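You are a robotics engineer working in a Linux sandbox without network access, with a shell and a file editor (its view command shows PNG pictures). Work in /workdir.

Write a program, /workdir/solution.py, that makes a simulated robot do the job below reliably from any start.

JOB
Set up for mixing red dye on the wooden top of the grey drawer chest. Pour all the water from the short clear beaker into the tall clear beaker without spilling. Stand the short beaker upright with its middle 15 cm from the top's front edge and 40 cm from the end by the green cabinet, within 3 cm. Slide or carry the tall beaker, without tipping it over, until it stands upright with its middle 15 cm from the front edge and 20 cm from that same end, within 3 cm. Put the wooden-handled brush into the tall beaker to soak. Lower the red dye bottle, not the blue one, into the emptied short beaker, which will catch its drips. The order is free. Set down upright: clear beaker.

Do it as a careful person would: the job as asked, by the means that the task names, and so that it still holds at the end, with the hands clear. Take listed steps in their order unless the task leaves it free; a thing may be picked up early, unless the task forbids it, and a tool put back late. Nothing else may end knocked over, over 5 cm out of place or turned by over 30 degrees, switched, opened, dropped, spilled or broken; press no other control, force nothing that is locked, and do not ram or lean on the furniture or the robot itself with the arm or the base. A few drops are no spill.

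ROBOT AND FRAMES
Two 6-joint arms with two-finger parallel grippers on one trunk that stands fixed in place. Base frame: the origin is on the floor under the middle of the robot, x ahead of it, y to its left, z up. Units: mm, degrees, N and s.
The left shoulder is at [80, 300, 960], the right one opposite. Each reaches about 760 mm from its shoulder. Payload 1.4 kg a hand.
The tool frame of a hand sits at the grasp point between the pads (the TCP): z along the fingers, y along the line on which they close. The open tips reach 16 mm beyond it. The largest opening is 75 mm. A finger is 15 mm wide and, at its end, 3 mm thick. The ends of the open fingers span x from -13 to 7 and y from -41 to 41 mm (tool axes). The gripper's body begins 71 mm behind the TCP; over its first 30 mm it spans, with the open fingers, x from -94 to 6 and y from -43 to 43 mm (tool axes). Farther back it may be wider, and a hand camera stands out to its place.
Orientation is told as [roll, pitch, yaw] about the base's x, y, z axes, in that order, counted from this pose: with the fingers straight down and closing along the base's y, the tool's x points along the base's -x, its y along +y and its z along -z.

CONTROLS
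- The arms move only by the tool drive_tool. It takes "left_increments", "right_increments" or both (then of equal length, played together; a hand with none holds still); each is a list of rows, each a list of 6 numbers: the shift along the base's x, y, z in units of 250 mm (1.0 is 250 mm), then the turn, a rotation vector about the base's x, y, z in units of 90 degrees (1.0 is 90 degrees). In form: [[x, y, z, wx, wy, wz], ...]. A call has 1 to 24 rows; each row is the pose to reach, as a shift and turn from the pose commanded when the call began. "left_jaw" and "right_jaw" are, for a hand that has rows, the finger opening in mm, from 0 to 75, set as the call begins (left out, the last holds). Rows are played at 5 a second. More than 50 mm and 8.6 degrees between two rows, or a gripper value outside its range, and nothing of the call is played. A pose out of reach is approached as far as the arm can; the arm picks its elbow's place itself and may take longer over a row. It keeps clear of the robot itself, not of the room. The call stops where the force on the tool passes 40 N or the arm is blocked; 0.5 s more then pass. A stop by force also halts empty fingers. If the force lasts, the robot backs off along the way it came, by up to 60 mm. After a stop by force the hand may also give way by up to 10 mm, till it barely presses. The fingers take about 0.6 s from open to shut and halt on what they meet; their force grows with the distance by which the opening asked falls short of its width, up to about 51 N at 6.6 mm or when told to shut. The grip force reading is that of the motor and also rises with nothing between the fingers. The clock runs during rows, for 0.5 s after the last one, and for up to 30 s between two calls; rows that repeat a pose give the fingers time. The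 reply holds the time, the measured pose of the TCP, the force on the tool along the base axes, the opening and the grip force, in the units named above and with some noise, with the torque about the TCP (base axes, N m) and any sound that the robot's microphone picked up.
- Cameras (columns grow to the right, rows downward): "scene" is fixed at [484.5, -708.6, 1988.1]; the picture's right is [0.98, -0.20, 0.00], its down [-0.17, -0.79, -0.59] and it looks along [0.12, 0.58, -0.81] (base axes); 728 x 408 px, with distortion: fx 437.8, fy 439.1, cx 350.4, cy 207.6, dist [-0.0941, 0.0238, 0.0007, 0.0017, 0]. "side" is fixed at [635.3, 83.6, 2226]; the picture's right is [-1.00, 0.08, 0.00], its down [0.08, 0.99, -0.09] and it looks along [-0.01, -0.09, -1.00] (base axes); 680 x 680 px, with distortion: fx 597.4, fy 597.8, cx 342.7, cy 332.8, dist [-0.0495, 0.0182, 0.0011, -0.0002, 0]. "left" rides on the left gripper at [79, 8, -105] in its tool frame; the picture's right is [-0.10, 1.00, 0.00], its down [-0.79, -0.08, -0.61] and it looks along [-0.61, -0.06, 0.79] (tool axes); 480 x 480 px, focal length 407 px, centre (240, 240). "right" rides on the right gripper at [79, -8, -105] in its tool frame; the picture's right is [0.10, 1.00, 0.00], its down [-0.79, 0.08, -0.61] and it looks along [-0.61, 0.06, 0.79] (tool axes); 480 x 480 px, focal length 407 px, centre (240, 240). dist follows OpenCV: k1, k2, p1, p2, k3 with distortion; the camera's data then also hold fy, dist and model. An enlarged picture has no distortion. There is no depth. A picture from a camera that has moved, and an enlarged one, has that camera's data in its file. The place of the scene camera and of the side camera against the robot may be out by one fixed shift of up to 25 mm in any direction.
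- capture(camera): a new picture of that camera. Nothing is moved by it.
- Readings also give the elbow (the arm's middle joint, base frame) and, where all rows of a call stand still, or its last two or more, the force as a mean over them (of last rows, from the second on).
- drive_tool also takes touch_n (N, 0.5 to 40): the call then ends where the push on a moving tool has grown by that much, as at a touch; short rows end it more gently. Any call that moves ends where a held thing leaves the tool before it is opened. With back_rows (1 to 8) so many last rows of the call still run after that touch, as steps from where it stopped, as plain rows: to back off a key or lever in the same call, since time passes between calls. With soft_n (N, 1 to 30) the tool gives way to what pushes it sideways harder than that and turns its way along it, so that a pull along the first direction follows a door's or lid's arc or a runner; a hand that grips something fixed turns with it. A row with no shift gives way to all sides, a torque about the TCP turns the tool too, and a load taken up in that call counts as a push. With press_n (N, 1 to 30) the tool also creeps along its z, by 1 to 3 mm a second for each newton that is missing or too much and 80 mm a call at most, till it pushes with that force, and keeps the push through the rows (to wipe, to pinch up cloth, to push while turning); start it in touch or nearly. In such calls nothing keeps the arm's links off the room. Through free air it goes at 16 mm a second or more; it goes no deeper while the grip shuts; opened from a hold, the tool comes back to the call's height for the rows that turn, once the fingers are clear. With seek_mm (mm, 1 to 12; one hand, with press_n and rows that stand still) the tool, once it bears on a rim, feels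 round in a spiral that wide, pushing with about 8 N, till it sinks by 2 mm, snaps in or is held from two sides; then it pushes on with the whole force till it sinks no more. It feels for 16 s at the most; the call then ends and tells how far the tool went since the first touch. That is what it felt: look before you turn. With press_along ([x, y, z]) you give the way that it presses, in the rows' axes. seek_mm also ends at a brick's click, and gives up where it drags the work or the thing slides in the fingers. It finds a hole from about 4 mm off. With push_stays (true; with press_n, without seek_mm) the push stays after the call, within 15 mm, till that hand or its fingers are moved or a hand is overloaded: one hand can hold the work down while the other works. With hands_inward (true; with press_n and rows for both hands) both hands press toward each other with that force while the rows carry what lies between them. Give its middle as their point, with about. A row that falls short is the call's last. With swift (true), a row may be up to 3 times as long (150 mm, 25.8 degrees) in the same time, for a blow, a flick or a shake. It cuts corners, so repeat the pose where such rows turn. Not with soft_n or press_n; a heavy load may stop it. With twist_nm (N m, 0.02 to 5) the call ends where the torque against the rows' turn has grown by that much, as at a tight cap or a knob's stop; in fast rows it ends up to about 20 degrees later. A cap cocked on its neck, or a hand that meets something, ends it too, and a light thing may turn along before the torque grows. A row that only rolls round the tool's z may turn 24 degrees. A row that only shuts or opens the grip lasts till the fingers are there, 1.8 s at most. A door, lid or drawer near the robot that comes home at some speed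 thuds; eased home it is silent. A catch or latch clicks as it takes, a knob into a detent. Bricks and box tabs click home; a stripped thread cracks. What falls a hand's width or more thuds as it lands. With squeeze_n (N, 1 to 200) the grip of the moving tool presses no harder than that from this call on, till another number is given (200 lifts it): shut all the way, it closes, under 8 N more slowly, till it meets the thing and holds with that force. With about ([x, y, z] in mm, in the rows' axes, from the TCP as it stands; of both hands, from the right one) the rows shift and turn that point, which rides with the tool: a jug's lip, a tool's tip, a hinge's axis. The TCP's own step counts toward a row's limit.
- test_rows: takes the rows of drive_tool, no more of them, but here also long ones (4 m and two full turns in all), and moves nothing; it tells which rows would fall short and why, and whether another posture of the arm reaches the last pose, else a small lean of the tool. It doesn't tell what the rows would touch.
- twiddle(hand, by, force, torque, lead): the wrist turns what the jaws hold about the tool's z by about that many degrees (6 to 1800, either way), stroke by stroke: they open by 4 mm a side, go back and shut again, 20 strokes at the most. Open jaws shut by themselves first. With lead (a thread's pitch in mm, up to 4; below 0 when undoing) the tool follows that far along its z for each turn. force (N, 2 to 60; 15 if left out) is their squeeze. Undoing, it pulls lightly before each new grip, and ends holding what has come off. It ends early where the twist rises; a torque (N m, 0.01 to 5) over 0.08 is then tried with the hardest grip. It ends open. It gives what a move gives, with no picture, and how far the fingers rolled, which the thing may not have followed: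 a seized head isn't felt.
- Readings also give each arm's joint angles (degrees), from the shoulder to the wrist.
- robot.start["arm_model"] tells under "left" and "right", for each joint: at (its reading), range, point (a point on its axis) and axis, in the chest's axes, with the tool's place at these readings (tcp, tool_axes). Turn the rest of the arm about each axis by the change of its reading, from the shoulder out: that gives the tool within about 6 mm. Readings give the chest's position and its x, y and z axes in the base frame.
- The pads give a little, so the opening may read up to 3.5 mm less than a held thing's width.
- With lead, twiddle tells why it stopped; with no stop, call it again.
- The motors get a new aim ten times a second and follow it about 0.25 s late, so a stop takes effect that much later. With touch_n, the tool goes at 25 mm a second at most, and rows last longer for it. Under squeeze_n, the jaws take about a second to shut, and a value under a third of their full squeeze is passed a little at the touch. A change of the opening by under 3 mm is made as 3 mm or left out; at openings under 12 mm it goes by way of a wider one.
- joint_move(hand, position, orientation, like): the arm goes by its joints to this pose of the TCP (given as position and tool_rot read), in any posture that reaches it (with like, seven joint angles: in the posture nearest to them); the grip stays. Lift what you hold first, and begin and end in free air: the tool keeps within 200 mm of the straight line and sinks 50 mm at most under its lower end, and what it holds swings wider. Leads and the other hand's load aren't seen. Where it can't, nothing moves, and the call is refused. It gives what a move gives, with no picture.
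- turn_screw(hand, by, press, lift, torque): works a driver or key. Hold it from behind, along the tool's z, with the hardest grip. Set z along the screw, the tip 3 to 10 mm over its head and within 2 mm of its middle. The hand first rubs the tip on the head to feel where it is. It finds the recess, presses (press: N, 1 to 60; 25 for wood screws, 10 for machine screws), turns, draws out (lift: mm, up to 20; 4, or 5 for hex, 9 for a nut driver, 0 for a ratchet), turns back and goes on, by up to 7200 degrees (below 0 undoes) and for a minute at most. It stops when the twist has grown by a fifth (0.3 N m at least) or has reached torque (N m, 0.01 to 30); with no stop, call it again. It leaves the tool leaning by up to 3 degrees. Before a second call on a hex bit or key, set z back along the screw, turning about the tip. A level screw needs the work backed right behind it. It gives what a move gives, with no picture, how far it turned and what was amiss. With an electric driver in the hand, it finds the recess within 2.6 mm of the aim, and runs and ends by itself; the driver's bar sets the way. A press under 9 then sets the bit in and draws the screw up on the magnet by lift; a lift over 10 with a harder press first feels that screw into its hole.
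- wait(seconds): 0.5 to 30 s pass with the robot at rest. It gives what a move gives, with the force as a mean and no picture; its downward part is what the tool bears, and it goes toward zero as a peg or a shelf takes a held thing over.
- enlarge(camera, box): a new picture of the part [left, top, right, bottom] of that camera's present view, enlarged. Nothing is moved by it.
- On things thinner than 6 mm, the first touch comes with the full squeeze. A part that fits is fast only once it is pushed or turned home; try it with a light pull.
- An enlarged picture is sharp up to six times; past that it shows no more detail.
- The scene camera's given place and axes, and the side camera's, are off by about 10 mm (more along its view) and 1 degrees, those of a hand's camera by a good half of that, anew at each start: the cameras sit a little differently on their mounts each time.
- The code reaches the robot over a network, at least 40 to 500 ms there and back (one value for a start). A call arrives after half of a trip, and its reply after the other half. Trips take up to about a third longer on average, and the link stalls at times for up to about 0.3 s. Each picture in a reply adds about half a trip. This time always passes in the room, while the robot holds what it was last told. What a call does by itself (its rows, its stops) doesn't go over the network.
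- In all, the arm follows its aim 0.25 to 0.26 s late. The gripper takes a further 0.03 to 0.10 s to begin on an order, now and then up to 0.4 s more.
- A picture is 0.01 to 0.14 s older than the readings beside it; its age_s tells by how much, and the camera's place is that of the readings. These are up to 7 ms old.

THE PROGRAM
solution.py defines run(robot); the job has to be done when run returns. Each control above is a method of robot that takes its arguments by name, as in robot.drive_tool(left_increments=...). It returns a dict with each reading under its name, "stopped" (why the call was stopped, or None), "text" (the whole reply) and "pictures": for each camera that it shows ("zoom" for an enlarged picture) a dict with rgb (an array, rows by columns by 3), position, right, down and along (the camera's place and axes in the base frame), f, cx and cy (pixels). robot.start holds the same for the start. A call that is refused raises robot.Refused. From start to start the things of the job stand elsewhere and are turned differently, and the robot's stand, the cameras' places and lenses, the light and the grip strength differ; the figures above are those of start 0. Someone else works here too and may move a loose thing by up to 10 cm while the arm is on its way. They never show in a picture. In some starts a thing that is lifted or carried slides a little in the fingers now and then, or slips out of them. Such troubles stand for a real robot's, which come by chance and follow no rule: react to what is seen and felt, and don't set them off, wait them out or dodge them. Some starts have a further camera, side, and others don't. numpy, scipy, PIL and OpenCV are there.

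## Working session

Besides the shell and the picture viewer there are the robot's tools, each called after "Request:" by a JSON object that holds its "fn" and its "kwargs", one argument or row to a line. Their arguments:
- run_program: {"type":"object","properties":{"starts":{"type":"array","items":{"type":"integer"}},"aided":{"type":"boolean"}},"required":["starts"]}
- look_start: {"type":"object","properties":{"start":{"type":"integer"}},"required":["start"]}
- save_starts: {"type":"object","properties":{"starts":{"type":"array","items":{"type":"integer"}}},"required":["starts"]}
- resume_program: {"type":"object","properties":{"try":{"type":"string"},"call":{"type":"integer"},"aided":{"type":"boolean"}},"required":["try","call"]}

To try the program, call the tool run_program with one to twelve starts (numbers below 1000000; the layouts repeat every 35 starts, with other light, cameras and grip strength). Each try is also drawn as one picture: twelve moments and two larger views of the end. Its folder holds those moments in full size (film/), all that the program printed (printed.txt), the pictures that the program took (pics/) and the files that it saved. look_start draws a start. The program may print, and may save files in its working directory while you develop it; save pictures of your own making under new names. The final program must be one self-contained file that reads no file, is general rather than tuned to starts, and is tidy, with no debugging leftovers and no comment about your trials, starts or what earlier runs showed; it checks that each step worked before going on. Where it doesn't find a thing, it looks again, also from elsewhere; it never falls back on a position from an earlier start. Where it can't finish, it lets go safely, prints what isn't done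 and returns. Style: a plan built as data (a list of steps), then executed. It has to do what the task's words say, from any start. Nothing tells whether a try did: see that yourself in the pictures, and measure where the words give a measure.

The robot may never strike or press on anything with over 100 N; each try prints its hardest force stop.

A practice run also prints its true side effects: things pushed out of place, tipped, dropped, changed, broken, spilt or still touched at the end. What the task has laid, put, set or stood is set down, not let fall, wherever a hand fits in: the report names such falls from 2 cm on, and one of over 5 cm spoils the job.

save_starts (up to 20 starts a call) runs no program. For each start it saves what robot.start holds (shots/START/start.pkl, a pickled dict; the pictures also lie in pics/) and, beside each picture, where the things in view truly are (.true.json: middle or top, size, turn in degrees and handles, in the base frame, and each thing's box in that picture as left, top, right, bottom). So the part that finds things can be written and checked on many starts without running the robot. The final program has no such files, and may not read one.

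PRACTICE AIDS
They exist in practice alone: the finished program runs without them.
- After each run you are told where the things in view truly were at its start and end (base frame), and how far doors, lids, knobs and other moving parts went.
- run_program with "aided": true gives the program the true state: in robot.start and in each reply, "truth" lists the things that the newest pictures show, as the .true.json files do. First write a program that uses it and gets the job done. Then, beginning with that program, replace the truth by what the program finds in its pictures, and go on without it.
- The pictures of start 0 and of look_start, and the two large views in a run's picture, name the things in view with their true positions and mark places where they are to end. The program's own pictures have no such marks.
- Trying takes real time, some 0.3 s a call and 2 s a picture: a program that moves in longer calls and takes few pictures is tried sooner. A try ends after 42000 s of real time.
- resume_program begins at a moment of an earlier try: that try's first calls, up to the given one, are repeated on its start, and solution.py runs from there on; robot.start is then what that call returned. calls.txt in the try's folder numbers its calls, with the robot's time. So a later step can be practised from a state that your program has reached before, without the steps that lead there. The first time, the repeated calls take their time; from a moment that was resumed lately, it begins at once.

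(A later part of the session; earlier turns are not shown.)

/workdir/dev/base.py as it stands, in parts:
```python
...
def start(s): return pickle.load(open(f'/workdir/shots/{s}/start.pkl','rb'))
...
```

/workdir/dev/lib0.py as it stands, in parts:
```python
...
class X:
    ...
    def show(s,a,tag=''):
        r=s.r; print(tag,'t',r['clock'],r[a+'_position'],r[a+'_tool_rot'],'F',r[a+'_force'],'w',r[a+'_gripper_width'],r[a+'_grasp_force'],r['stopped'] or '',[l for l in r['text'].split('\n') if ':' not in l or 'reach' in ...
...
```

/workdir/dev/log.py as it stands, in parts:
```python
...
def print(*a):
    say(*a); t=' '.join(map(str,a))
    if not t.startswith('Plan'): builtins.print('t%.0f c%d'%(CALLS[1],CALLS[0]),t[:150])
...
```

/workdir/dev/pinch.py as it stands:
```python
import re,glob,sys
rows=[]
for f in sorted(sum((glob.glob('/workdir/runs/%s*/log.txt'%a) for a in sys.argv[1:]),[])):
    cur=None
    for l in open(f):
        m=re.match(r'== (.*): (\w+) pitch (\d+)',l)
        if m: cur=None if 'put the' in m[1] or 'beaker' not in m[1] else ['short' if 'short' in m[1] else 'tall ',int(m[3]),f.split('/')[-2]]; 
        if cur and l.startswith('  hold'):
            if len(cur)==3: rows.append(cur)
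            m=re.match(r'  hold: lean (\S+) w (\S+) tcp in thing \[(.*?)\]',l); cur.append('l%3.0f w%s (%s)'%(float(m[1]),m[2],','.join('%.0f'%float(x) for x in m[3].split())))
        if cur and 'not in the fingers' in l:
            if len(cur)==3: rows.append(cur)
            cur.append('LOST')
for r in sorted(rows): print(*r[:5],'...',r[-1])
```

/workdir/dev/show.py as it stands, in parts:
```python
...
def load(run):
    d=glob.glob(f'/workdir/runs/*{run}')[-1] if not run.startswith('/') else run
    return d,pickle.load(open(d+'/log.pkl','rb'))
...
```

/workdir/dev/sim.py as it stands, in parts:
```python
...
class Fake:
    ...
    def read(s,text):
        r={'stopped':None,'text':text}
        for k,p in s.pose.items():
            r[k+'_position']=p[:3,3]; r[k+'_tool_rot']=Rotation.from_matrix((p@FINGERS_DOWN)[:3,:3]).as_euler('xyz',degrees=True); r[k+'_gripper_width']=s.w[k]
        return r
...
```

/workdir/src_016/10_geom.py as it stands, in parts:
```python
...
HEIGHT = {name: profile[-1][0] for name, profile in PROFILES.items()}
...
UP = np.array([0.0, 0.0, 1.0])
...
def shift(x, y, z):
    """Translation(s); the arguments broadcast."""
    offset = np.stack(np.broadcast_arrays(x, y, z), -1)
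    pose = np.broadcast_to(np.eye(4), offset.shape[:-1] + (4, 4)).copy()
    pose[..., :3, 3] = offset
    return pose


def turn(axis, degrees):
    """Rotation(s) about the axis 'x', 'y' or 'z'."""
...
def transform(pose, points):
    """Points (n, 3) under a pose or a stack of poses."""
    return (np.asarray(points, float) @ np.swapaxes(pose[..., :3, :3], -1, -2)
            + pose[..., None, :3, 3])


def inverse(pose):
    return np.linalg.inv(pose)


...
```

```bash
cd /workdir/runs; for s in 86 101; do echo "=== $s"; grep -v "^      \|handle" 018_start$s/log.txt | grep -B16 -A3 "!!.*held thing left" | cut -c1-200; done
```

```text
=== 86
    0 tie_to_fingers fingers m 0.69/1.93 [7.5, -5.7, -4.4, 0.2, 0.2, 0.4]
    1 tie_to_fingers fingers m 0.88/1.93 [-3.1, -5.8, -4.6, 0.6, 0.0, -0.2]
    2 find_top top m 0.81/1.00 [53.6, -54.5, 9.5, -0.9, 0.3, 6.0]
    3 find_top top m 0.81/1.00 [-0.2, 0.0, -0.2, -0.0, 0.1, -0.0]
    4 find_top top m 0.85/1.00 [59.4, -71.7, 13.3, -0.1, 0.5, 5.2]
    5 find_top top m 0.85/1.00 [0.2, -0.6, 0.2, 0.1, 0.2, -0.0]
Plan: set the red bottle aside; stand the tall beaker at its place; pour the water and stand the short beaker at its place; put the red bottle into the short beaker; put the brush into the tall beaker
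== set the red bottle aside: left pitch 50 cost 12
    16 sight red bottle m 0.85/0.69 [8.0, -6.0, -12.6, 1.7, -0.1, 0.0]
  realign [ 7.9 -7. ]
== set the red bottle aside: left pitch 50 cost 12
  settle left t43 c18 [450, 150, 1037] err [1, 1, 0, 0, 0, 0] lead [3, -2, 3, 0, -1, 0] w 55.9
    17 sight red bottle m 0.85/0.68 [-0.8, 3.3, 5.0, -0.2, -1.5, -0.0]
  settle left t46 c20 [474, 143, 1036] err [0, 0, 0, 0, 0, 0] lead [3, -2, 3, 0, -1, 0] w 55.9
  set_jaw left t48 c21 [475, 144, 1037] err [1, 0, 2, 0, 0, 0] lead [0, 0, 0, 0, 0, 0] w 25.3
   !! [22, 49.7] stopped in row 7 (left hand): the held thing left the tool; the commanded pose is now the measured one ['stopped in row 7 (left hand): the held thing left the tool; the commanded pose
Setback: stopped in row 7 (left hand): the held thing left the tool; the commanded pose is now the measured one
Plan: set the tall beaker aside; stand the tall beaker at its place; pour the water and stand the short beaker at its place; put the red bottle into the short beaker; put the brush into the tall beake
== set the tall beaker aside: right pitch 43 cost 13
--
  set_jaw left t167 c71 [480, 296, 1050] err [3, 0, 3, 0, -1, 0] lead [3, -2, -1, 0, 0, 1] w 39.8
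  settle left t170 c72 [474, 296, 1094] err [1, 0, 1, 0, 0, 0] lead [0, 0, 0, 0, 0, 0] w 39.8
== pour the water and stand the short beaker at its place: left pitch 46 cost 34
    69 sight short beaker m 0.81/0.55 [-15.1, 8.3, -10.3, 3.6, 2.0, 0.0]
  realign [-14.2   6.7]
== pour the water and stand the short beaker at its place: left pitch 43 cost 29
  settle left t189 c81 [560, 108, 1044] err [-1, 0, 0, 0, 0, 0] lead [1, 0, -9, 0, 1, 1] w 36.8
    70 sight short beaker m 0.86/0.42 [2.0, 0.7, -0.1, -1.2, -0.3, 0.0]
  settle left t194 c85 [570, 114, 998] err [0, 0, 0, 0, 0, 0] lead [1, 0, 3, 0, 0, 0] w 36.8
  set_jaw left t196 c86 [569, 113, 998] err [0, 0, 0, 0, 0, 0] lead [0, 0, 0, 0, 0, 0] w 8.3
  settle left t199 c88 [568, 113, 1033] err [-1, 0, 0, 0, 1, 0] lead [6, -4, 2, -1, -1, 0] w 8.3
    71 find_load short beaker m 0.66/0.40 [2.1, 0.7, 5.3, -0.9, -0.4, 0.4]
  hold: lean 2.7 w 8.3 tcp in thing [-3.1 35.  82.5] err [-1, 0, 0, 0, 1, 0]
    72 find_load short beaker m 0.57/1.55 [-1.0, -1.4, -1.8, -1.8, -2.1, -0.1]
  realign [2.2 0.4]
  load: lean 0.0 sag 3.1
   !! [92, 204.0] stopped in row 6 (left hand): the held thing left the tool; the commanded pose is now the measured one ['stopped in row 6 (left hand): the held thing left the tool; the commanded pos
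Setback: stopped in row 6 (left hand): the held thing left the tool; the commanded pose is now the measured one
   !! [93, 205.4] None ["left hand out of reach, approached as far as the arm can: row 4 (row 4: the arm can't take that pose from this posture; short by 12.0 mm and 0.0 degrees)"]
   !! [94, 206.2] None ["left hand out of reach, approached as far as the arm can: row 1 (row 1: the arm can't take that pose from this posture; short by 9.0 mm and 1.0 degrees)"]
=== 101
  set_jaw left t155 c91 [469, 245, 1064] err [-1, 0, 10, 0, -1, 0] lead [2, -1, 0, 0, 0, 0] w 40.0
  settle left t158 c92 [459, 247, 1110] err [-1, 1, 1, 0, 0, 0] lead [0, 0, 0, 0, 0, 0] w 40.0
== pour the water and stand the short beaker at its place: left pitch 49 cost 18
    69 sight short beaker m 0.62/0.86 [4.3, -2.0, 17.2, 0.1, -3.4, 0.0]
  realign [ 2.7 -2. ]
== pour the water and stand the short beaker at its place: left pitch 52 cost 19
  settle left t176 c100 [613, 228, 1068] err [-1, 0, 0, 0, 0, 0] lead [0, 0, 0, 0, 0, 0] w 37.0
    70 sight short beaker m 0.66/0.43 [0.0, 0.2, -2.2, 0.5, -0.5, 0.0]
  settle left t182 c105 [623, 232, 1025] err [0, 0, -2, 0, 0, 0] lead [4, 0, -10, -1, 1, 0] w 37.0
  set_jaw left t184 c106 [624, 232, 1025] err [0, 1, -2, 0, 0, 0] lead [0, 0, 0, 0, 0, 0] w 7.8
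  settle left t190 c110 [624, 231, 1065] err [1, -1, 3, 0, 0, 0] lead [0, 1, 33, 0, -4, 0] w 7.4
    71 find_load short beaker m 0.73/0.56 [-1.0, -1.0, 3.1, 2.9, -5.7, -0.1]
  hold: lean 10.6 w 7.4 tcp in thing [  2.3 -35.3  89.1] err [1, -1, 3, 0, 0, 0]
    72 find_load short beaker m 0.62/1.08 [-1.3, 6.4, -12.0, -3.2, 8.6, -1.1]
  realign [-4.5 -8.6]
  load: lean 1.5 sag 11.6
   !! [114, 196.5] stopped in row 10 (left hand): the held thing left the tool; the commanded pose is now the measured one ['stopped in row 10 (left hand): the held thing left the tool; the commanded 
Setback: stopped in row 10 (left hand): the held thing left the tool; the commanded pose is now the measured one
Not done: pour the water and stand the short beaker at its place; put the red bottle into the short beaker; put the brush into the tall beaker
END {'short': [412.0, 551.0], 'tall ': [199.0, 153.0], 'blue ': [30.0, 430.0], 'red b': [72.0, 276.0], 'brush': [246.0, 58.0]} [120, 207.3]
```

```bash
cd /workdir/runs; for s in 80 90 96; do echo "=== $s"; grep -v "^      \|handle" 018_start$s/log.txt | grep -B12 "!!.*held thing left" | cut -c1-170; done; cut -c1-250 /tmp/simall.txt | grep "Not done\|no free\|no way\|reach"
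```

```text
=== 80
    145 sight brush m 0.77/1.00 [-3.0, -5.2, 0.1, -0.4, -0.6, 1.2]
  realign [-3.7 -5.3]
== put the brush into the tall beaker: left pitch 95 cost 14
  settle left t425 c222 [387, 46, 977] err [1, 0, 0, 0, 0, 0] lead [-1, -1, 3, 0, 0, 0] w 44.3
    146 sight brush m 0.76/0.10 [-6.0, 3.4, 0.6, 0.0, 0.3, 1.6]
  settle left t433 c228 [386, 47, 939] err [0, 0, 2, -1, 0, 0] lead [-2, 0, -8, 1, 1, 0] w 44.3
  set_jaw left t435 c229 [383, 47, 937] err [-3, 0, 1, 0, 1, 0] lead [0, 0, 0, 0, 0, 0] w 17.1
  settle left t440 c232 [386, 47, 968] err [0, 0, -3, 0, 0, 0] lead [0, -1, 19, -1, -2, 0] w 17.1
  hold: lean 90.1 w 17.1 tcp in thing [ -7.    0.  166.4] err [0, 0, -3, 0, 0, 0]
    147 find_load brush m 0.75/1.13 [4.9, -4.4, -0.7, -1.6, 0.1, -2.3]
  realign [-2.   4.6]
  load: lean 88.5 sag -1.4
   !! [235, 445.4] stopped in row 8 (left hand): the held thing left the tool; the commanded pose is now the measured one ['stopped in row 8 (left hand): the held thing l
=== 90
  settle left t74 c43 [526, 268, 1088] err [0, 0, -1, 0, 0, 0] lead [3, 2, 5, 0, -1, 0] w 6.8
  sink 31->-7 left t87 c53 [531, 268, 1050] err [6, 1, 17, 0, -2, 0] lead [3, 2, 5, 0, -1, 0] w 6.6
  set_jaw left t89 c54 [531, 268, 1050] err [6, 1, 17, 0, -2, 0] lead [3, 2, 5, 0, -1, 0] w 39.6
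  settle left t93 c56 [522, 268, 1082] err [0, 0, 1, 0, 0, 0] lead [-3, 1, 6, 0, 0, 0] w 39.6
== pour the water and stand the short beaker at its place: left pitch 55 cost 26
    40 sight short beaker m 0.71/0.55 [-13.8, -1.1, -28.3, -0.4, 3.8, 0.0]
  realign [-12.2  -0.9]
== pour the water and stand the short beaker at its place: left pitch 52 cost 24
  settle left t113 c65 [622, 201, 1024] err [0, -1, 2, 0, 0, 0] lead [-1, 2, -5, -1, 1, 0] w 39.6
    41 sight short beaker m 0.76/0.34 [-0.8, 9.8, 11.6, -1.3, -0.2, -0.0]
  settle left t119 c69 [627, 213, 996] err [0, -1, 1, 0, 0, 0] lead [-2, 1, 6, -1, 0, 0] w 39.6
  set_jaw left t121 c70 [627, 213, 997] err [0, 0, 1, 0, 0, 0] lead [0, 0, 0, 0, 0, 0] w 6.8
   !! [71, 123.3] stopped in row 8 (left hand): the held thing left the tool; the commanded pose is now the measured one ['stopped in row 8 (left hand): the held thing le
=== 96
  settle left t269 c134 [525, 414, 1086] err [-1, 0, 1, 0, 0, 0] lead [1, -5, 0, 0, 0, 0] w 5.4
  sink 31->-3 left t279 c142 [525, 413, 1051] err [-1, -1, 9, 0, -1, 0] lead [1, -5, 0, 0, 0, 0] w 5.4
  set_jaw left t281 c143 [525, 412, 1052] err [-1, -1, 9, 0, -1, 0] lead [1, -5, 0, 0, 0, 0] w 40.3
  settle left t285 c145 [517, 413, 1099] err [0, 1, 3, 0, 0, 0] lead [0, -1, -6, 0, 1, 0] w 40.3
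== pour the water and stand the short beaker at its place: left pitch 55 cost 28
    103 sight short beaker m 0.74/0.66 [0.9, 2.7, -13.7, 1.6, 1.8, 0.0]
  realign [1.7 2. ]
== pour the water and stand the short beaker at its place: left pitch 55 cost 30
  settle left t305 c154 [645, 91, 1037] err [0, -1, 1, 0, 0, 0] lead [0, -4, -11, 0, 2, 0] w 37.4
    104 sight short beaker m 0.75/0.47 [-0.4, 5.5, 7.4, -0.6, -1.0, -0.0]
  settle left t313 c160 [650, 94, 1005] err [1, -1, -2, 0, 0, 0] lead [0, -3, 1, 0, 0, 0] w 37.4
  set_jaw left t315 c161 [650, 95, 1006] err [1, 0, -1, 0, 0, 0] lead [0, 0, 0, 0, 0, 0] w 7.6
   !! [162, 317.2] stopped in row 8 (left hand): the held thing left the tool; the commanded pose is now the measured one ['stopped in row 8 (left hand): the held thing l
 2/1  68s t349 T~r49 Tl40 Sl49 [moved] [no way to put the red bottle into the short beaker] T~l28 Rl75 Tl37 Bl85 [All is done.]
```

```bash
cd /workdir/dev; cat hist.py; cat > slips.py <<'E'
import glob,re,pickle,sys,numpy as np
for d in sorted(sum((glob.glob('/workdir/runs/%s*'%a) for a in sys.argv[1:]),[])):
    try: txt=open(d+'/log.txt').read()
    except: continue
    ev=[(int(m[1]),float(m[2]),m[3],m.start()) for m in re.finditer(r'!! \[(\d+), ([\d.]+)\] stopped in row (\d+) \(\w+ hand\): the held thing',txt)]
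    if not ev: continue
    import show
    L=show.load(d.split('/')[-1]); T={}
    for e in L:
        for meta,_,_ in e['views']:
            if meta.get('truth'): T[meta['call']]=meta['truth']
    for c,t,row,pos in ev:
        st=re.findall(r'== (.*)',txt[:pos])[-1]; jaw=re.findall(r'set_jaw (.*)',txt[:pos])[-1]
        n='cement brush' if 'the brush' in st else 'dye bottle' if 'bottle' in st else 'rinse beaker' if 'short' in st else 'measuring beaker'
        g=lambda k:[(x['centre'],x.get('tilt')) for x in T[k] if x['name']==n][:1]
        b=[g(k) for k in sorted(T) if k<c and g(k)][-1:]; a=[g(k) for k in sorted(T) if k>c and g(k)][:1]
        print(d.split('/')[-1],'c',c,'t',t,'row',row,st[-60:],'|',jaw[:34],jaw[-6:],'\n     ',b,'->',a)
E
python3 slips.py 011 015 016 017 018
```

```text
from show import *
d,L=load(sys.argv[1]); last={}
for e in L:
    for meta,_,_ in e['views']:
        for t in (meta['truth'] or []):
            if len(sys.argv)>2 and not any(k in t['name'] for k in sys.argv[2:]): continue
            p=np.array(t.get('centre',t.get('top'))); seen=last.setdefault(t['name'],[])
            if not any(np.abs(p-q).max()<2 for q in seen[-2:]+seen[:2]):
                seen.append(p); print('c%d t%.0f %s'%(meta['call'],e['t'],e['who']),t['name'],p.round(),t.get('yaw'),{k:v for k,v in t.items() if k in('tilt','up')})Traceback (most recent call last):
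  File "/workdir/dev/slips.py", line 10, in <module>
    for meta,_,_ in e['views']:
                    ~^^^^^^^^^
TypeError: string indices must be integers, not 'str'
```

View /workdir/runs/018_start101/film.png

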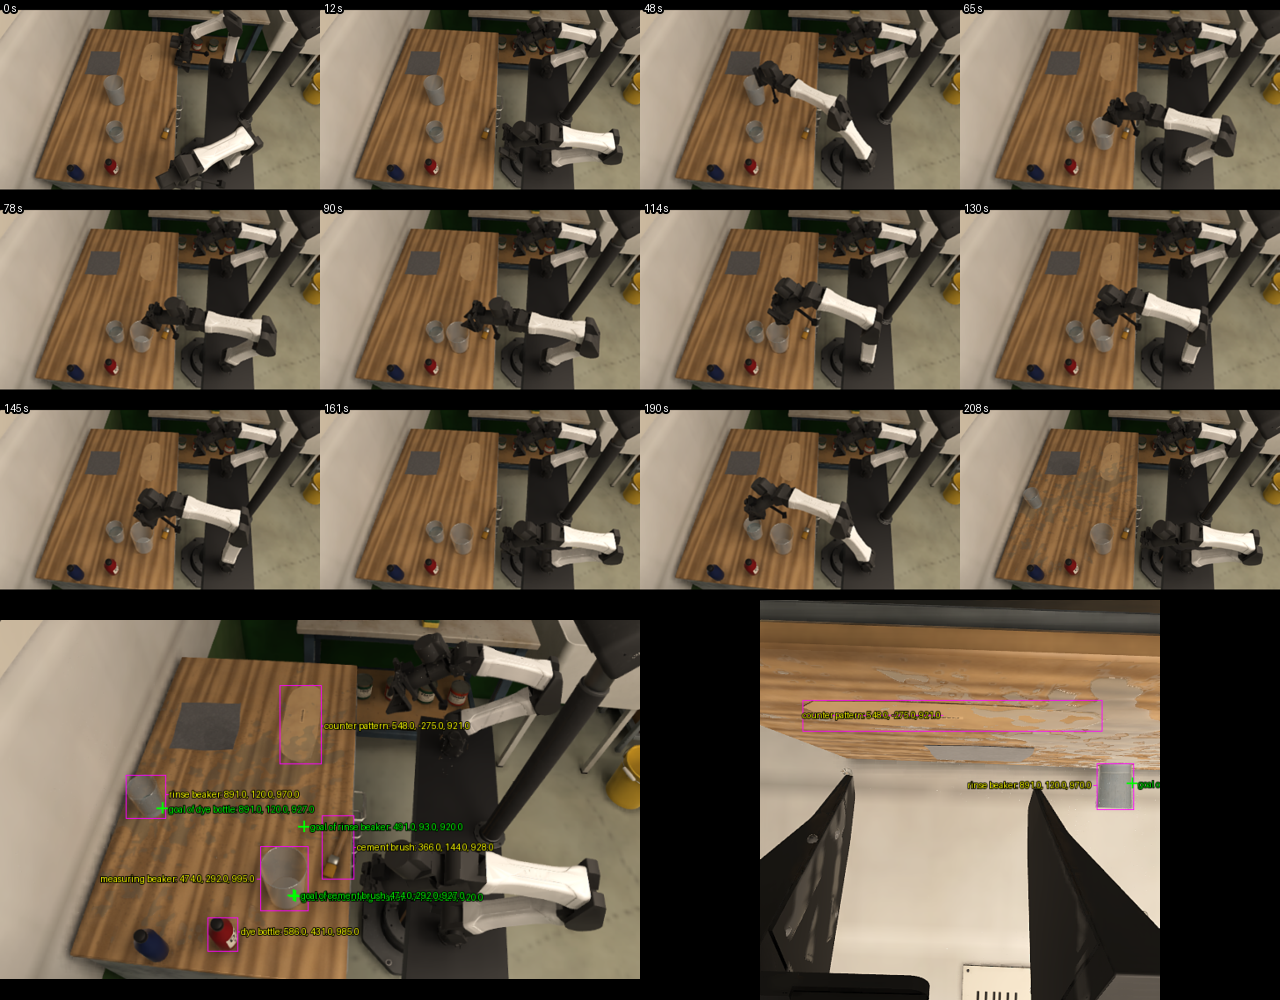

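```bash
cd /workdir/dev; sed -i "s/L=show.load(d.split('\/')\[-1\])/_,L=show.load(d.split('\/')[-1])/" slips.py; python3 slips.py 011 015 016 017 018; grep -n "def load" -A6 show.py
```

```text
011_start0 c 26 t 39.2 row 7 stand the tall beaker at its place: left pitch 70 cost 28 | left t32 c22 [593, -75, 1081] err   w 5.4 
      [[([626.0, -38.0, 1029.0], 1)]] -> [[([572.0, -47.0, 995.0], 0)]]
011_start8 c 181 t 306.6 row 8  the red bottle into the short beaker: left pitch 55 cost 12 | left t304 c180 [486, 398, 1043] er w 25.1 
      [[([483.0, 400.0, 985.0], 0)]] -> [[([474.0, 394.0, 985.0], 0)]]
015_start29 c 241 t 400.7 row 8  the red bottle into the short beaker: left pitch 65 cost 13 | left t398 c240 [452, 252, 1049] er w 25.2 
      [[([450.0, 252.0, 985.0], 0)]] -> [[([442.0, 252.0, 985.0], 0)]]
015_start29 c 261 t 431.6 row 8  the red bottle into the short beaker: left pitch 65 cost 13 | left t429 c260 [446, 251, 1047] er w 24.8 
      [[([442.0, 252.0, 985.0], 0)]] -> [[([426.0, 253.0, 985.0], 0)]]
015_start5 c 65 t 123.6 row 6 stand the tall beaker at its place: right pitch 70 cost 28 | right t116 c61 [629, -202, 1071] e  w 3.5 
      [[([614.0, -149.0, 1026.0], 6)]] -> [[([584.0, -203.0, 995.0], 0)]]
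016_start29 c 76 t 124.9 row 8 d stand the short beaker at its place: left pitch 74 cost 57 | left t115 c69 [594, -144, 1036] er  w 3.0 
      [[([630.0, -124.0, 1002.0], 3)]] -> [[([529.0, -136.0, 978.0], 17)]]
017_start20 c 73 t 92.5 row 7 stand the tall beaker at its place: left pitch 74 cost 82 | left t80 c62 [679, 10, 1056] err [  w 5.3 
      [[([704.0, 56.0, 996.0], 2)]] -> []
018_start101 c 114 t 196.5 row 10 d stand the short beaker at its place: left pitch 52 cost 19 | left t184 c106 [624, 232, 1025] er  w 7.8 
      [[([614.0, 267.0, 1008.0], 1)]] -> [[([654.0, 186.0, 978.0], 18)]]
018_start80 c 235 t 445.4 row 8 put the brush into the tall beaker: left pitch 95 cost 14 | left t435 c229 [383, 47, 937] err  w 17.1 
      [[([381.0, 119.0, 960.0], 6)]] -> [[([382.0, 165.0, 928.0], 0)]]
018_start86 c 22 t 49.7 row 7 set the red bottle aside: left pitch 50 cost 12 | left t48 c21 [475, 144, 1037] err  w 25.3 
      [[([475.0, 141.0, 985.0], 0)]] -> [[([465.0, 145.0, 985.0], 0)]]
018_start86 c 92 t 204.0 row 6 d stand the short beaker at its place: left pitch 43 cost 29 | left t196 c86 [569, 113, 998] err   w 8.3 
      [[([570.0, 74.0, 1005.0], 1)]] -> [[([581.0, 156.0, 957.0], 87)]]
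018_start90 c 71 t 123.3 row 8 d stand the short beaker at its place: left pitch 52 cost 24 | left t121 c70 [627, 213, 997] err   w 6.8 
      [[([607.0, 241.0, 970.0], 0)]] -> [[([611.0, 243.0, 970.0], 0)]]
018_start96 c 162 t 317.2 row 8 d stand the short beaker at its place: left pitch 55 cost 30 | left t315 c161 [650, 95, 1006] err  w 7.6 
      [[([662.0, 123.0, 970.0], 0)]] -> [[([653.0, 125.0, 970.0], 0)]]
3:def load(run):
4-    d=glob.glob(f'/workdir/runs/*{run}')[-1] if not run.startswith('/') else run
5-    return d,pickle.load(open(d+'/log.pkl','rb'))
6-def picfile(d,meta):
7-    calls=[l.split() for l in open(d+'/calls.txt') if l[0].isdigit()]
8-    k=sum(1 for l in calls[:meta['call']] if l[3] in('capture','enlarge'))
9-    return [f for f in sorted(glob.glob(d+'/pics/*.png')) if '/000_' not in f][k-1]
```

```bash
cd /workdir/dev; grep -B14 -A8 "short beaker is no longer" ../runs/018_start90/log.txt | cut -c1-150; cat > place.py <<'E'
# true top-frame history of the beakers
from show import *
for d in sorted(sum((glob.glob('/workdir/runs/%s*'%a) for a in sys.argv[1:]),[])):
    _,L=load(d); T={}
    for e in L:
        for meta,_,_ in e['views']:
            if meta.get('truth'): T[meta['call']]=meta['truth']
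    tops=[t for k in T for t in T[k] if t['name']=='pattern chest top']
    if not tops: continue
    top=tops[0]; inv=inverse(shift(*top['top'])@turn('z',top['yaw'])@shift(-530.,-320.,0.))
    print(d.split('/')[-1])
    for n,g,h in(('measuring beaker',(200,150),75),('rinse beaker',(400,150),50)):
        out=[];last=None
        for k in sorted(T):
            for t in T[k]:
                if t['name']==n:
                    p=transform(inv,[t['centre']])[0]-(*g,h)
                    if np.hypot(*p[:2])<45 and (last is None or np.abs(p-last).max()>1.5): out.append('c%d(%.0f,%.0f%s)'%(k,p[0],p[1],',z%.0f'%p[2] if p[2]>1 else '')); last=p
        print('   ',n[:5],*out)
E
python3 place.py 018
```

```text
      118 confirm tall  0.61/2.00 d1
      119 confirm blue  0.44/2.00 d0
      120 confirm brush 0.57/1.94 d0
    121 sight brush m 0.75/0.92 [-8.4, -7.0, -2.7, -2.0, -1.3, -2.1]
  realign [-9.5 -7.5]
== put the brush into the tall beaker: left pitch 80 cost 12
  settle left t360 c202 [401, 288, 971] err [-1, 0, 1, 0, 0, 0] lead [-1, 3, 5, 0, 0, 0] w 43.6
    122 sight brush m 0.86/0.12 [4.1, 5.8, 1.2, 0.4, -0.4, -0.5]
  settle left t368 c208 [409, 290, 939] err [0, 3, 9, 0, 0, 0] lead [-1, -1, -7, 0, 2, -1] w 43.6
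  set_jaw left t369 c209 [401, 286, 938] err [-7, -1, 7, -1, 2, -1] lead [0, 0, 0, 0, 0, 0] w 17.2
  settle left t374 c212 [410, 288, 968] err [2, 0, 3, 0, 0, 0] lead [2, 2, 17, 0, -3, 2] w 17.2
  hold: lean 92.0 w 17.2 tcp in thing [ -6.9   0.  168.2] err [2, 0, 3, 0, 0, 0]
    123 find_load brush m 0.65/1.95 [-3.0, -9.0, -5.1, 3.3, 0.5, -2.2]
      124 confirm short 0.28/0.78 d6
Setback: the short beaker is no longer where it stood
      125 search tall  0.60/2.00 d1
      126 search blue  0.44/2.00 d0
      127 search short 0.41/2.00 d0
      128 search red b 0.40/2.00 d2
Setback: no way to set the brush down
      129 search tall  0.60/2.00 d0
      130 search blue  0.44/2.00 d0
      131 search short 0.41/2.00 d0
018_start101
    measu c34(12,-3,z16) c51(5,23) c68(1,27,z41) c74(2,2,z24) c94(-1,6)
    rinse
018_start73
    measu c36(-3,5,z37) c53(1,4)
    rinse c106(-1,-3,z36) c126(1,11)
018_start77
    measu c75(3,-3,z35) c90(2,0)
    rinse c141(-2,-5,z30) c156(13,7) c206(16,16)
018_start80
    measu c90(4,-7,z30) c106(3,11)
    rinse c153(-3,2,z38) c168(4,3) c215(9,6)
018_start82
    measu c73(9,-3,z39) c88(3,-1)
    rinse c137(-1,-8,z38) c151(6,5) c200(7,9)
018_start86
    measu c57(4,-1,z41) c74(1,6) c97(-22,-9) c154(-24,-7,z36) c160(-1,-1,z44) c175(5,5)
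    rinse
018_start89
    measu c81(7,1,z35) c95(-1,3)
    rinse c146(2,3,z38) c162(-1,9)
018_start90
    measu c39(-6,-13,z46) c58(7,14)
    rinse c123(-4,1,z47) c142(-0,-4) c195(4,-0)
018_start92
    measu c135(7,-3,z34) c151(1,0)
    rinse c68(-38,11,z99) c98(2,6,z42) c113(2,1) c200(4,1)
018_start95
    measu c34(7,6,z19) c47(-2,4)
    rinse c94(-5,-2,z33) c114(2,4)
018_start96
    measu c129(-3,8,z44) c147(4,-2)
    rinse c220(6,-1,z46) c234(7,7)
018_start99
    measu c75(-2,9,z21) c93(0,7)
    rinse c34(1,-15,z31) c52(-2,-8) c110(-4,-5,z37) c202(-2,3,z30) c216(1,4) c262(2,2)
```

```bash
cd /workdir/runs; grep -v "^      \|handle" 018_start99/log.txt | grep -B14 -A12 "a pose is out" | cut -c1-260; grep -h "!!" 018_*/log.txt | grep -o "row [0-9]*: .*short by [0-9.]*" | sed 's/row [0-9]*: //' | sort | uniq -c | sort -rn | head -30
```

```text
  load: lean 0.7 sag 12.9
  settle left t222 c115 [593, 267, 1099] err [0, 0, -4, 0, 1, 0] lead [4, -4, 3, 0, -1, 0] w 5.3
    72 find_load short beaker m 0.62/0.59 [10.1, -3.6, -3.4, -3.6, -13.4, -0.3]
  hold: lean 13.1 w 5.3 tcp in thing [-6.2 36.9 91.1] err [0, 0, -4, 0, 1, 0]
    73 find_load short beaker m 0.56/1.88 [-3.3, -1.3, -6.8, -0.9, 4.4, -0.5]
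  realign [-0.1  0.7]
  load: lean 9.4 sag 7.8
   !! [119, 226.8] None ["left hand out of reach, approached as far as the arm can: row 3 (row 3: the arm can't take that pose from this posture; short by 5.0 mm and 4.0 degrees)"]
   !! [120, 227.9] None ["left hand out of reach, approached as far as the arm can: row 1 (row 1: the arm can't take that pose from this posture; short by 11.0 mm and 7.0 degrees)"]
   !! [121, 228.8] None ["left hand out of reach, approached as far as the arm can: row 1 (row 1: the arm can't take that pose from this posture; short by 23.0 mm and 7.0 degrees)"]
   !! [122, 230.1] None ["left hand out of reach, approached as far as the arm can: row 1 (row 1: the arm can't take that pose from this posture; short by 5.0 mm and 2.0 degrees)"]
   !! [123, 231.0] None ["left hand out of reach, approached as far as the arm can: row 1 (row 1: the arm can't take that pose from this posture; short by 5.0 mm and 4.0 degrees)"]
   !! [124, 231.9] None ["left hand out of reach, approached as far as the arm can: row 1 (row 1: the arm can't take that pose from this posture; short by 5.0 mm and 5.0 degrees)"]
   !! [125, 232.8] None ["left hand out of reach, approached as far as the arm can: row 1 (row 1: the arm can't take that pose from this posture; short by 9.0 mm and 7.0 degrees)"]
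Setback: a pose is out of the left arm's reach
  settle left t244 c131 [585, 289, 1050] err [0, 1, 0, 0, 0, 0] lead [6, -2, 19, 0, -3, 0] w 5.3
    82 find_load short beaker m 0.68/0.59 [1.5, 2.3, -0.9, 2.5, -2.8, 0.0]
  hold: lean 3.9 w 5.3 tcp in thing [-5.7 36.5 90.5] err [0, 1, 0, 0, 0, 0]
    83 find_load short beaker m 0.57/1.90 [-1.9, -4.4, -8.3, -2.9, 2.3, -0.6]
  realign [0.2 2.3]
  load: lean 0.3 sag 10.0
  settle left t250 c137 [586, 290, 1050] err [0, 0, -2, 0, 0, 0] lead [7, -3, 3, 0, -1, 0] w 5.3
  sink 31->-4 left t260 c144 [588, 290, 1015] err [2, -1, 1, 0, 0, 0] lead [7, -3, 3, 0, -1, 0] w 5.3
  set_jaw left t262 c145 [591, 289, 1016] err [5, -1, 3, 0, -1, 0] lead [7, -3, 3, 0, -1, 0] w 38.3
  settle left t265 c147 [579, 291, 1061] err [0, 1, 1, 0, 0, 0] lead [2, 0, -9, 0, 1, 0] w 38.3
Plan: pour the water and stand the short beaker at its place; put the red bottle into the short beaker; put the brush into the tall beaker
== pour the water and stand the short beaker at its place: left pitch 49 cost 23
      4 the arm can't take that pose from this posture; short by 5.0
      3 the arm is stretched; short by 4.0
      2 the arm is stretched; short by 8.0
      2 the arm can't take that pose from this posture; short by 9.0
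      2 the arm can't take that pose from this posture; short by 23.0
      2 the arm can't take that pose from this posture; short by 12.0
      2 joint 6 at its end (1 is at the shoulder); short by 6.0
      2 joint 4 at its end (1 is at the shoulder); short by 4.0
      1 the arm is stretched; short by 7.0
      1 the arm is stretched; short by 15.0
      1 the arm is stretched; short by 11.0
      1 the arm can't take that pose from this posture; short by 13.0
      1 the arm can't take that pose from this posture; short by 11.0
      1 the arm can't take that pose from this posture; short by 0.0
      1 joint 6 at its end (1 is at the shoulder); short by 4.0
      1 joint 4 at its end (1 is at the shoulder); short by 9.0
      1 joint 4 at its end (1 is at the shoulder); short by 8.0
      1 joint 4 at its end (1 is at the shoulder); short by 20.0
      1 joint 4 at its end (1 is at the shoulder); short by 15.0
      1 joint 4 at its end (1 is at the shoulder); short by 13.0
```

```bash
cd /workdir/dev; python3 pinch.py 018; grep -v "^      \|handle" ../runs/018_start101/log.txt | sed -n 8,36p | cut -c1-170
```

```text
short 43 018_start86 l  3 w8.3 (-3,35,82) ... l  3 w8.3 (-3,35,82)
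short 49 018_start80 l  3 w7.8 (-1,-35,90) l  2 w7.8 (-5,-36,89) ... l  2 w7.1 (-1,-35,87)
short 49 018_start99 l  1 w7.6 (-5,36,87) l  2 w7.6 (-11,35,88) ... l  2 w7.6 (-11,35,88)
short 49 018_start99 l  2 w6.9 (-5,36,88) l 13 w5.3 (-6,37,91) ... l  4 w5.3 (-6,36,90)
short 49 018_start99 l  3 w6.6 (-7,-36,89) l  3 w6.6 (-2,-36,90) ... l  1 w6.3 (-2,-34,89)
short 52 018_start101 l 11 w7.4 (2,-35,89) ... l 11 w7.4 (2,-35,89)
short 52 018_start90 l  7 w8.4 (5,-34,82) l  7 w8.4 (3,-35,81) ... l  8 w7.5 (6,-35,83)
short 52 018_start92 l  4 w8.0 (-6,-36,89) l  2 w8.0 (-4,-35,89) ... l  3 w5.8 (-6,-37,88)
short 55 018_start89 l  4 w8.4 (-0,36,89) l  4 w8.4 (-2,37,90) ... l  2 w7.8 (-2,34,90)
short 55 018_start96 l  6 w7.9 (-5,36,88) l  5 w7.9 (-3,36,88) ... l  4 w4.3 (-7,38,96)
short 58 018_start73 l  6 w5.8 (-11,-38,92) l  6 w5.8 (-8,-38,93) ... l  1 w4.6 (-12,-38,100)
short 58 018_start77 l  1 w10.9 (-5,-33,84) l  3 w10.9 (0,-33,86) ... l 19 w10.2 (2,-32,76)
short 58 018_start82 l 10 w6.8 (4,-37,86) l  9 w6.8 (4,-37,85) ... l  2 w4.6 (-8,-37,96)
short 61 018_start95 l  4 w7.9 (-4,-37,93) l 15 w7.3 (1,-37,85) ... l  9 w5.7 (-2,-36,90)
tall  40 018_start101 l  6 w5.2 (-2,-45,132) l  3 w5.2 (-2,-46,133) ... l  3 w5.2 (-2,-46,133)
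tall  40 018_start86 l  5 w5.3 (-11,-45,131) l  2 w5.3 (-13,-45,131) ... l  2 w5.3 (-13,-45,131)
tall  43 018_start77 l  1 w5.1 (-2,46,134) l  2 w5.1 (1,46,133) ... l  2 w5.1 (1,46,133)
tall  43 018_start82 l  3 w5.1 (-11,-44,135) l  1 w4.6 (-13,-46,139) ... l  1 w4.6 (-13,-46,139)
tall  43 018_start92 l  3 w6.4 (-10,-49,136) l  7 w6.4 (-17,-48,140) ... l  7 w6.4 (-17,-48,140)
tall  46 018_start96 l  3 w5.8 (-6,46,137) l  2 w5.4 (-5,47,138) ... l  2 w5.4 (-5,47,138)
tall  49 018_start89 l  4 w6.9 (-8,-47,134) l  4 w6.9 (-11,-46,133) ... l  4 w6.9 (-11,-46,133)
tall  49 018_start92 l  3 w6.4 (-0,46,137) l  4 w6.4 (8,45,134) ... l  4 w6.4 (8,45,134)
tall  52 018_start86 l  3 w6.0 (-11,45,135) l  3 w6.0 (-15,45,135) ... l  3 w6.0 (-15,45,135)
tall  55 018_start80 l 12 w6.2 (-10,-43,132) l  1 w6.2 (-11,-45,140) ... l  1 w6.2 (-11,-45,140)
tall  55 018_start95 l  3 w5.9 (-8,-46,137) l  3 w5.9 (-4,-47,139) ... l  3 w5.9 (-4,-47,139)
tall  58 018_start73 l  3 w5.8 (-6,45,139) l  3 w5.8 (-8,44,139) ... l  3 w5.8 (-8,44,139)
tall  58 018_start96 l  2 w5.8 (1,46,141) l  3 w5.8 (2,48,141) ... l  3 w5.8 (2,48,141)
tall  64 018_start99 l  2 w6.3 (-4,46,141) l  8 w5.0 (-16,44,144) ... l  8 w5.0 (-16,44,144)
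tall  67 018_start77 l  2 w4.8 (-7,-48,147) l  4 w4.8 (-5,-47,148) ... l  4 w4.8 (-5,-47,148)
tall  70 018_start101 l  3 w7.8 (-7,-45,139) l  2 w7.8 (-13,-44,137) ... l  2 w7.8 (-13,-44,137)
tall  70 018_start82 l  1 w5.3 (-4,46,148) l  3 w5.3 (-8,46,147) ... l  3 w5.3 (-8,46,147)
tall  74 018_start90 l  1 w7.0 (-11,-45,140) l  6 w6.8 (-11,-46,140) ... l  6 w6.8 (-11,-46,140)
== stand the tall beaker at its place: left pitch 70 cost 67
    16 sight tall beaker m 0.69/0.65 [-3.5, -16.5, 21.2, -0.2, -3.4, 0.0]
  realign [ -6.5 -16.3]
== stand the tall beaker at its place: left pitch 70 cost 55
  settle left t43 c18 [642, 12, 1114] err [1, 1, 1, 0, 0, 0] lead [1, -2, -3, 0, 0, 0] w 40.0
    17 sight tall beaker m 0.66/0.24 [-8.1, -8.8, 3.3, -1.0, 0.2, 0.0]
  settle left t51 c24 [643, -2, 1085] err [1, 0, -5, 0, 0, 0] lead [-2, -1, 9, -1, -1, 0] w 40.0
  set_jaw left t53 c25 [643, -2, 1087] err [1, -1, -3, 0, 0, 0] lead [0, 0, 0, 0, 0, 0] w 7.8
  settle left t56 c27 [642, -2, 1123] err [1, -1, -2, 0, 0, 0] lead [4, -2, -6, 0, 0, 0] w 7.8
    18 find_load tall beaker m 0.74/0.26 [-1.5, -2.7, 7.1, -0.6, 0.4, -0.3]
  hold: lean 3.1 w 7.8 tcp in thing [ -7.  -44.7 139.2] err [1, -1, -2, 0, 0, 0]
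    19 find_load tall beaker m 0.70/1.56 [8.2, 4.0, -32.6, 1.4, 2.1, 1.7]
  realign [-10.5  -2.4]
  load: lean 0.6 sag 32.1
  settle left t67 c33 [462, 232, 1097] err [0, 0, -1, 0, 0, 0] lead [3, 3, -2, 0, -1, 1] w 7.8
    24 find_load tall beaker m 0.72/0.25 [7.7, -1.5, 2.3, -0.4, -1.7, -0.2]
  hold: lean 1.5 w 7.8 tcp in thing [-12.9 -44.  137.1] err [0, 0, -1, 0, 0, 0]
    25 find_load tall beaker m 0.71/1.55 [-11.7, -11.6, -29.3, 1.5, 1.8, 1.3]
  realign [ 9.7 13.2]
  load: lean 1.2 sag 29.9
  settle left t74 c38 [467, 246, 1120] err [0, 0, 2, 0, 0, 0] lead [3, 2, 4, 0, -1, 0] w 6.7
  sink 31->-2 left t86 c47 [468, 245, 1087] err [2, -1, 18, -1, -3, 0] lead [3, 2, 4, 0, -1, 0] w 6.7
  set_jaw left t87 c48 [468, 246, 1087] err [2, 0, 18, -1, -3, 0] lead [3, 2, 4, 0, -1, 0] w 39.6
  settle left t90 c49 [459, 245, 1114] err [-1, -1, 2, 0, -1, 0] lead [0, 0, 0, 0, 0, 0] w 39.6
Setback: the tall beaker did not end at its place
Plan: stand the tall beaker at its place; pour the water and stand the short beaker at its place; put the red bottle into the short beaker; put the brush into the tall be
== stand the tall beaker at its place: left pitch 40 cost 12
    45 sight tall beaker m 0.81/0.58 [0.4, 6.2, 15.3, 1.4, -3.4, 0.0]
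  realign [-2.6  5. ]
```

```bash
cd /workdir/dev; cat > sags.py <<'E'
# per carry: true foot height minus read height over the closing pose
from show import *
import re
NM={'tall beaker':'measuring beaker','short beaker':'rinse beaker','red bottle':'dye bottle'}
for d in sorted(sum((glob.glob('/workdir/runs/%s*'%a) for a in sys.argv[1:]),[])):
    _,L=load(d); out=[]; z0=None
    for l in open(d+'/log.txt'):
        m=re.match(r'  (set_jaw|settle) \w+ t\d+ c\d+ \[(.*?)\].* w (\S+)',l)
        if m:
            p=np.array(eval(m[2]))
            if m[1]=='set_jaw' and float(m[3])<30: z0=p; out.append('\n   ')
        m=re.match(r'    (\d+) find_load (\w+ \w+) m',l)
        if m and m[2] in NM:
            e=L[int(m[1])]; meta=e['views'][0][0]
            if meta['cam'] in('scene','side'):
                t=sorted([t for t in meta['truth'] or [] if t['name']==NM[m[2]]],key=lambda t:np.hypot(*(p[:2]-t['centre'][:2])))
                if t:
                    t=t[0]; true=t['centre'][2]-HEIGHT[m[2]]/2-920; est=transform(e['pose'],[UP*HEIGHT[m[2]]/2])[0][2]-HEIGHT[m[2]]/2-920
                    out.append('%s d%3.0f read%3.0f true%+3.0f est%+3.0f tilt%2d|'%(m[2][0],np.hypot(*(p-z0)[:2]),p[2]-z0[2],true-(p[2]-z0[2]),est-true,t.get('tilt',0)))
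    print(d.split('/')[-1],*out)
E
python3 sags.py 018 | grep -v "^ *$" | cut -c1-200
```

```text
018_start101 
    t d  1 read 36 true +1 est -5 tilt 0| t d296 read 10 true +6 est -5 tilt 2| 
    t d  4 read 37 true +3 est -4 tilt 4| t d 29 read 24 true +0 est -6 tilt 1| 
    s d  1 read 40 true -2 est +6 tilt 1|
018_start73 
    t d  1 read 37 true +2 est -9 tilt 2| t d587 read 42 true -5 est -6 tilt 0| 
    s d  1 read 27 true +0 est -8 tilt 1| s d269 read 93 true -2 est -9 tilt 0| s d315 read162 true-15 est -7 tilt29| s d211 read 41 true -5 est -9 tilt 2| 
    r d  3 read 34 true -2 est -5 tilt 1| r d257 read123 true -2 est -4 tilt 2| 
018_start77 
    t d  1 read 32 true +1 est -4 tilt 2| t d399 read 24 true -6 est -5 tilt 1| 
    t d  0 read 35 true +3 est -3 tilt 3| t d 57 read 35 true +0 est +0 tilt 1| 
    s d  1 read 40 true +1 est -4 tilt 1| s d160 read 84 true +5 est -2 tilt 2| s d167 read155 true -8 est -2 tilt30| s d 97 read 29 true +1 est +8 tilt 1| 
    r d  0 read 36 true -1 est +6 tilt 1| r d187 read111 true -1 est +8 tilt 3|
018_start80 
    r d  1 read 31 true +0 est -1 tilt 1| r d520 read 33 true -4 est -3 tilt 4| 
    t d  0 read 35 true +0 est -7 tilt 0| t d282 read 26 true +4 est -4 tilt 2| 
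    s d  2 read 32 true +1 est -7 tilt 1| s d 82 read 92 true +2 est -4 tilt 1| s d130 read156 true-13 est -8 tilt30| s d102 read 36 true +2 est -6 tilt 3| 
    r d  0 read 35 true -2 est -2 tilt 1| r d287 read112 true +2 est-10 tilt 3| 
018_start82 
    t d  1 read 33 true +0 est +3 tilt 3| t d198 read 23 true -1 est +1 tilt 1| 
    t d  1 read 36 true +3 est +2 tilt 3| t d240 read 39 true +0 est -0 tilt 2| 
    s d  1 read 32 true +0 est +2 tilt 1| s d128 read 87 true +0 est +2 tilt 1| s d124 read159 true-11 est +3 tilt30| s d184 read 42 true -4 est +1 tilt 1| 
    r d  1 read 32 true -1 est+11 tilt 1| r d356 read125 true -1 est +7 tilt 1| 
018_start86 
    t d  2 read 38 true +1 est-10 tilt 1| t d294 read 41 true +0 est -5 tilt 0| 
    s d  1 read 35 true +0 est -8 tilt 1| 
    r d  1 read 31 true -2 est -6 tilt 1| r d555 read 32 true +5 est -1 tilt 7| 
    t d  2 read 34 true +2 est -5 tilt 3| t d 22 read 43 true +1 est -6 tilt 1|
018_start89 
    t d  4 read 35 true +2 est -0 tilt 2| t d449 read 32 true +3 est +0 tilt 1| 
    s d  2 read 33 true -1 est +1 tilt 1| s d362 read 98 true +0 est -1 tilt 1| s d315 read155 true-10 est +3 tilt30| s d102 read 40 true -2 est +1 tilt 6| 
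    r d  1 read 33 true -1 est +5 tilt 1| r d240 read119 true +1 est +1 tilt 3|
018_start90 
    t d  5 read 33 true+16 est-13 tilt 6| t d309 read 40 true +6 est -9 tilt 2| 
    s d  2 read 35 true -8 est-10 tilt 2| s d106 read 99 true +0 est-11 tilt 0| s d 82 read169 true-13 est-10 tilt29| s d 86 read 47 true +0 est-10 tilt 3| 
    r d  0 read 35 true -1 est-17 tilt 1| r d301 read131 true +0 est-14 tilt 4| 
018_start92 
    t d  0 read 34 true +1 est +1 tilt 1| t d298 read 41 true -4 est +2 tilt 1| 
    s d  1 read 32 true -1 est +1 tilt 2| s d115 read100 true -1 est +3 tilt 2| s d163 read152 true-13 est +3 tilt32| s d118 read 44 true -2 est +2 tilt 3| 
    t d  2 read 34 true +0 est +2 tilt 1| t d 79 read 34 true +0 est +3 tilt 0| 
    r d  2 read 38 true -1 est+12 tilt 0| r d291 read114 true -5 est +8 tilt 3| 
018_start95 
    t d  0 read 37 true +3 est -8 tilt 2| t d384 read 24 true -5 est -3 tilt 2| 
    s d  1 read 33 true +0 est -8 tilt 2| s d219 read 84 true +3 est +1 tilt 2| s d204 read154 true-10 est -5 tilt29| s d145 read 33 true +0 est -8 tilt 2| 
    r d  2 read 33 true -2 est -0 tilt 0| r d344 read112 true -1 est -3 tilt 1| 
018_start96 
    t d  1 read 34 true +0 est -2 tilt 1| t d185 read 28 true +1 est -2 tilt 1| 
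    t d  2 read 36 true +0 est -4 tilt 1| t d466 read 44 true +0 est -2 tilt 3| 
    s d  2 read 31 true -1 est -4 tilt 2| s d384 read 98 true -1 est +3 tilt 1| s d336 read154 true-11 est +0 tilt28| s d336 read154 true-11 est +0 tilt28| s d153 read 49 true -3 est -4 tilt 6| 
    r d  2 read 34 true -1 est -1 tilt 1| r d173 read125 true +0 est +2 tilt 1| 
018_start99 
    s d  1 read 36 true +0 est -5 tilt 2| s d146 read 30 true +1 est -5 tilt 2| 
    t d  0 read 35 true +1 est -3 tilt 1| t d450 read 29 true -8 est -5 tilt 6| 
    s d  1 read 36 true +1 est -5 tilt 1| s d304 read 83 true +3 est -5 tilt10| s d325 read 34 true +1 est -6 tilt 1| 
    s d  3 read 33 true -1 est -5 tilt 1| s d256 read 90 true -3 est -6 tilt 3| s d203 read166 true-14 est -6 tilt30| s d322 read 36 true -6 est -5 tilt 2| 
    r d  3 read 31 true -2 est -1 tilt 1| r d104 read110 true -1 est -3 tilt 1| 
```

```bash
cd /workdir/runs; for s in 73 77 80 82 89 90 92 95 96 99; do echo -n "$s: "; awk '/== pour/{s=$0; gsub(/.*pitch/,"p",s); out=s} /^  (settle|set_jaw|sink)/{out=out" "$NF} /hold: lean/{out=out"(" int($3) ")"} /== put the red/{if(!d)print out; d=1}' 018_start$s/log.txt | cut -c1-260; done
```

```text
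73: p 58 cost 36 36.8 36.8 5.8 5.8(6) 5.8(6) 5.8 5.8(28) 5.8 5.7(60) 5.5 5.4(90) 5.4(103) 4.6(1) 4.6 4.6 37.6 37.6
77: p 58 cost 37 37.1 37.1 10.9 10.9(1) 10.9(2) 10.9 10.9(28) 10.9 10.9(58) 10.5 10.5(90) 10.5(103) 10.2(19) 10.2 10.2 38.4 38.4
80: p 49 cost 20 37.2 37.2 7.8 7.8(2) 7.8(2) 7.8 7.8(32) 7.8 7.8(60) 7.4 7.1(89) 7.1(103) 7.1(1) 7.1 7.1 38.1 38.1
82: p 58 cost 32 37.4 37.4 7.0 6.8(10) 6.8(9) 6.8 6.7(31) 6.1 5.9(59) 5.1 4.6(92) 4.6(103) 4.6(1) 4.6 4.6 38.6 38.6
89: p 55 cost 27 36.9 36.9 8.4 8.4(4) 8.4(4) 8.4 8.4(29) 8.4 8.4(58) 8.1 7.8(88) 7.8(100) 7.8(2) 7.8 7.8 37.8 37.8 43.8 43.8 17.1 17.1(88) 17.1(0) 17.1 17.1 44.1 44.1
90: p 52 cost 28 38.1 38.1 8.4 8.4(7) 8.4(6) 8.1 8.1(30) 8.1 8.1(60) 7.9 7.7(90) 7.7(102) 7.5(8) 7.3 7.3 38.3 38.3
92: p 52 cost 22 37.1 37.1 8.0 8.0(3) 8.0(2) 8.0 6.4(29) 6.4 6.4(58) 6.1 5.8(89) 5.8(104) 5.8(3) 5.8 5.8 37.8 37.8 40.0 40.0 6.4 6.4(3) 6.4(6) 6.4 6.4 40.3 40.3
95: p 61 cost 47 38.1 38.1 8.4 7.9(4) 7.3(15) 7.0 7.0(28) 7.0 7.0(59) 6.4 5.9(89) 5.9(103) 5.7(9) 5.7 5.7 37.6 37.6
96: p 55 cost 24 38.2 38.2 7.9 7.9(5) 7.9(4) 7.9 7.9(29) 6.1 6.1(61) 5.0 5.0(89) 5.0(103) 4.3(4) 4.3 4.3 38.5 38.5
99: p 49 cost 24 38.3 38.3 6.6 6.6(3) 6.6(3) 6.6 6.6(28) 6.6 6.6(58) 6.6 6.3(89) 6.3(104) 6.3(1) 6.3 6.3 38.3 38.3
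```

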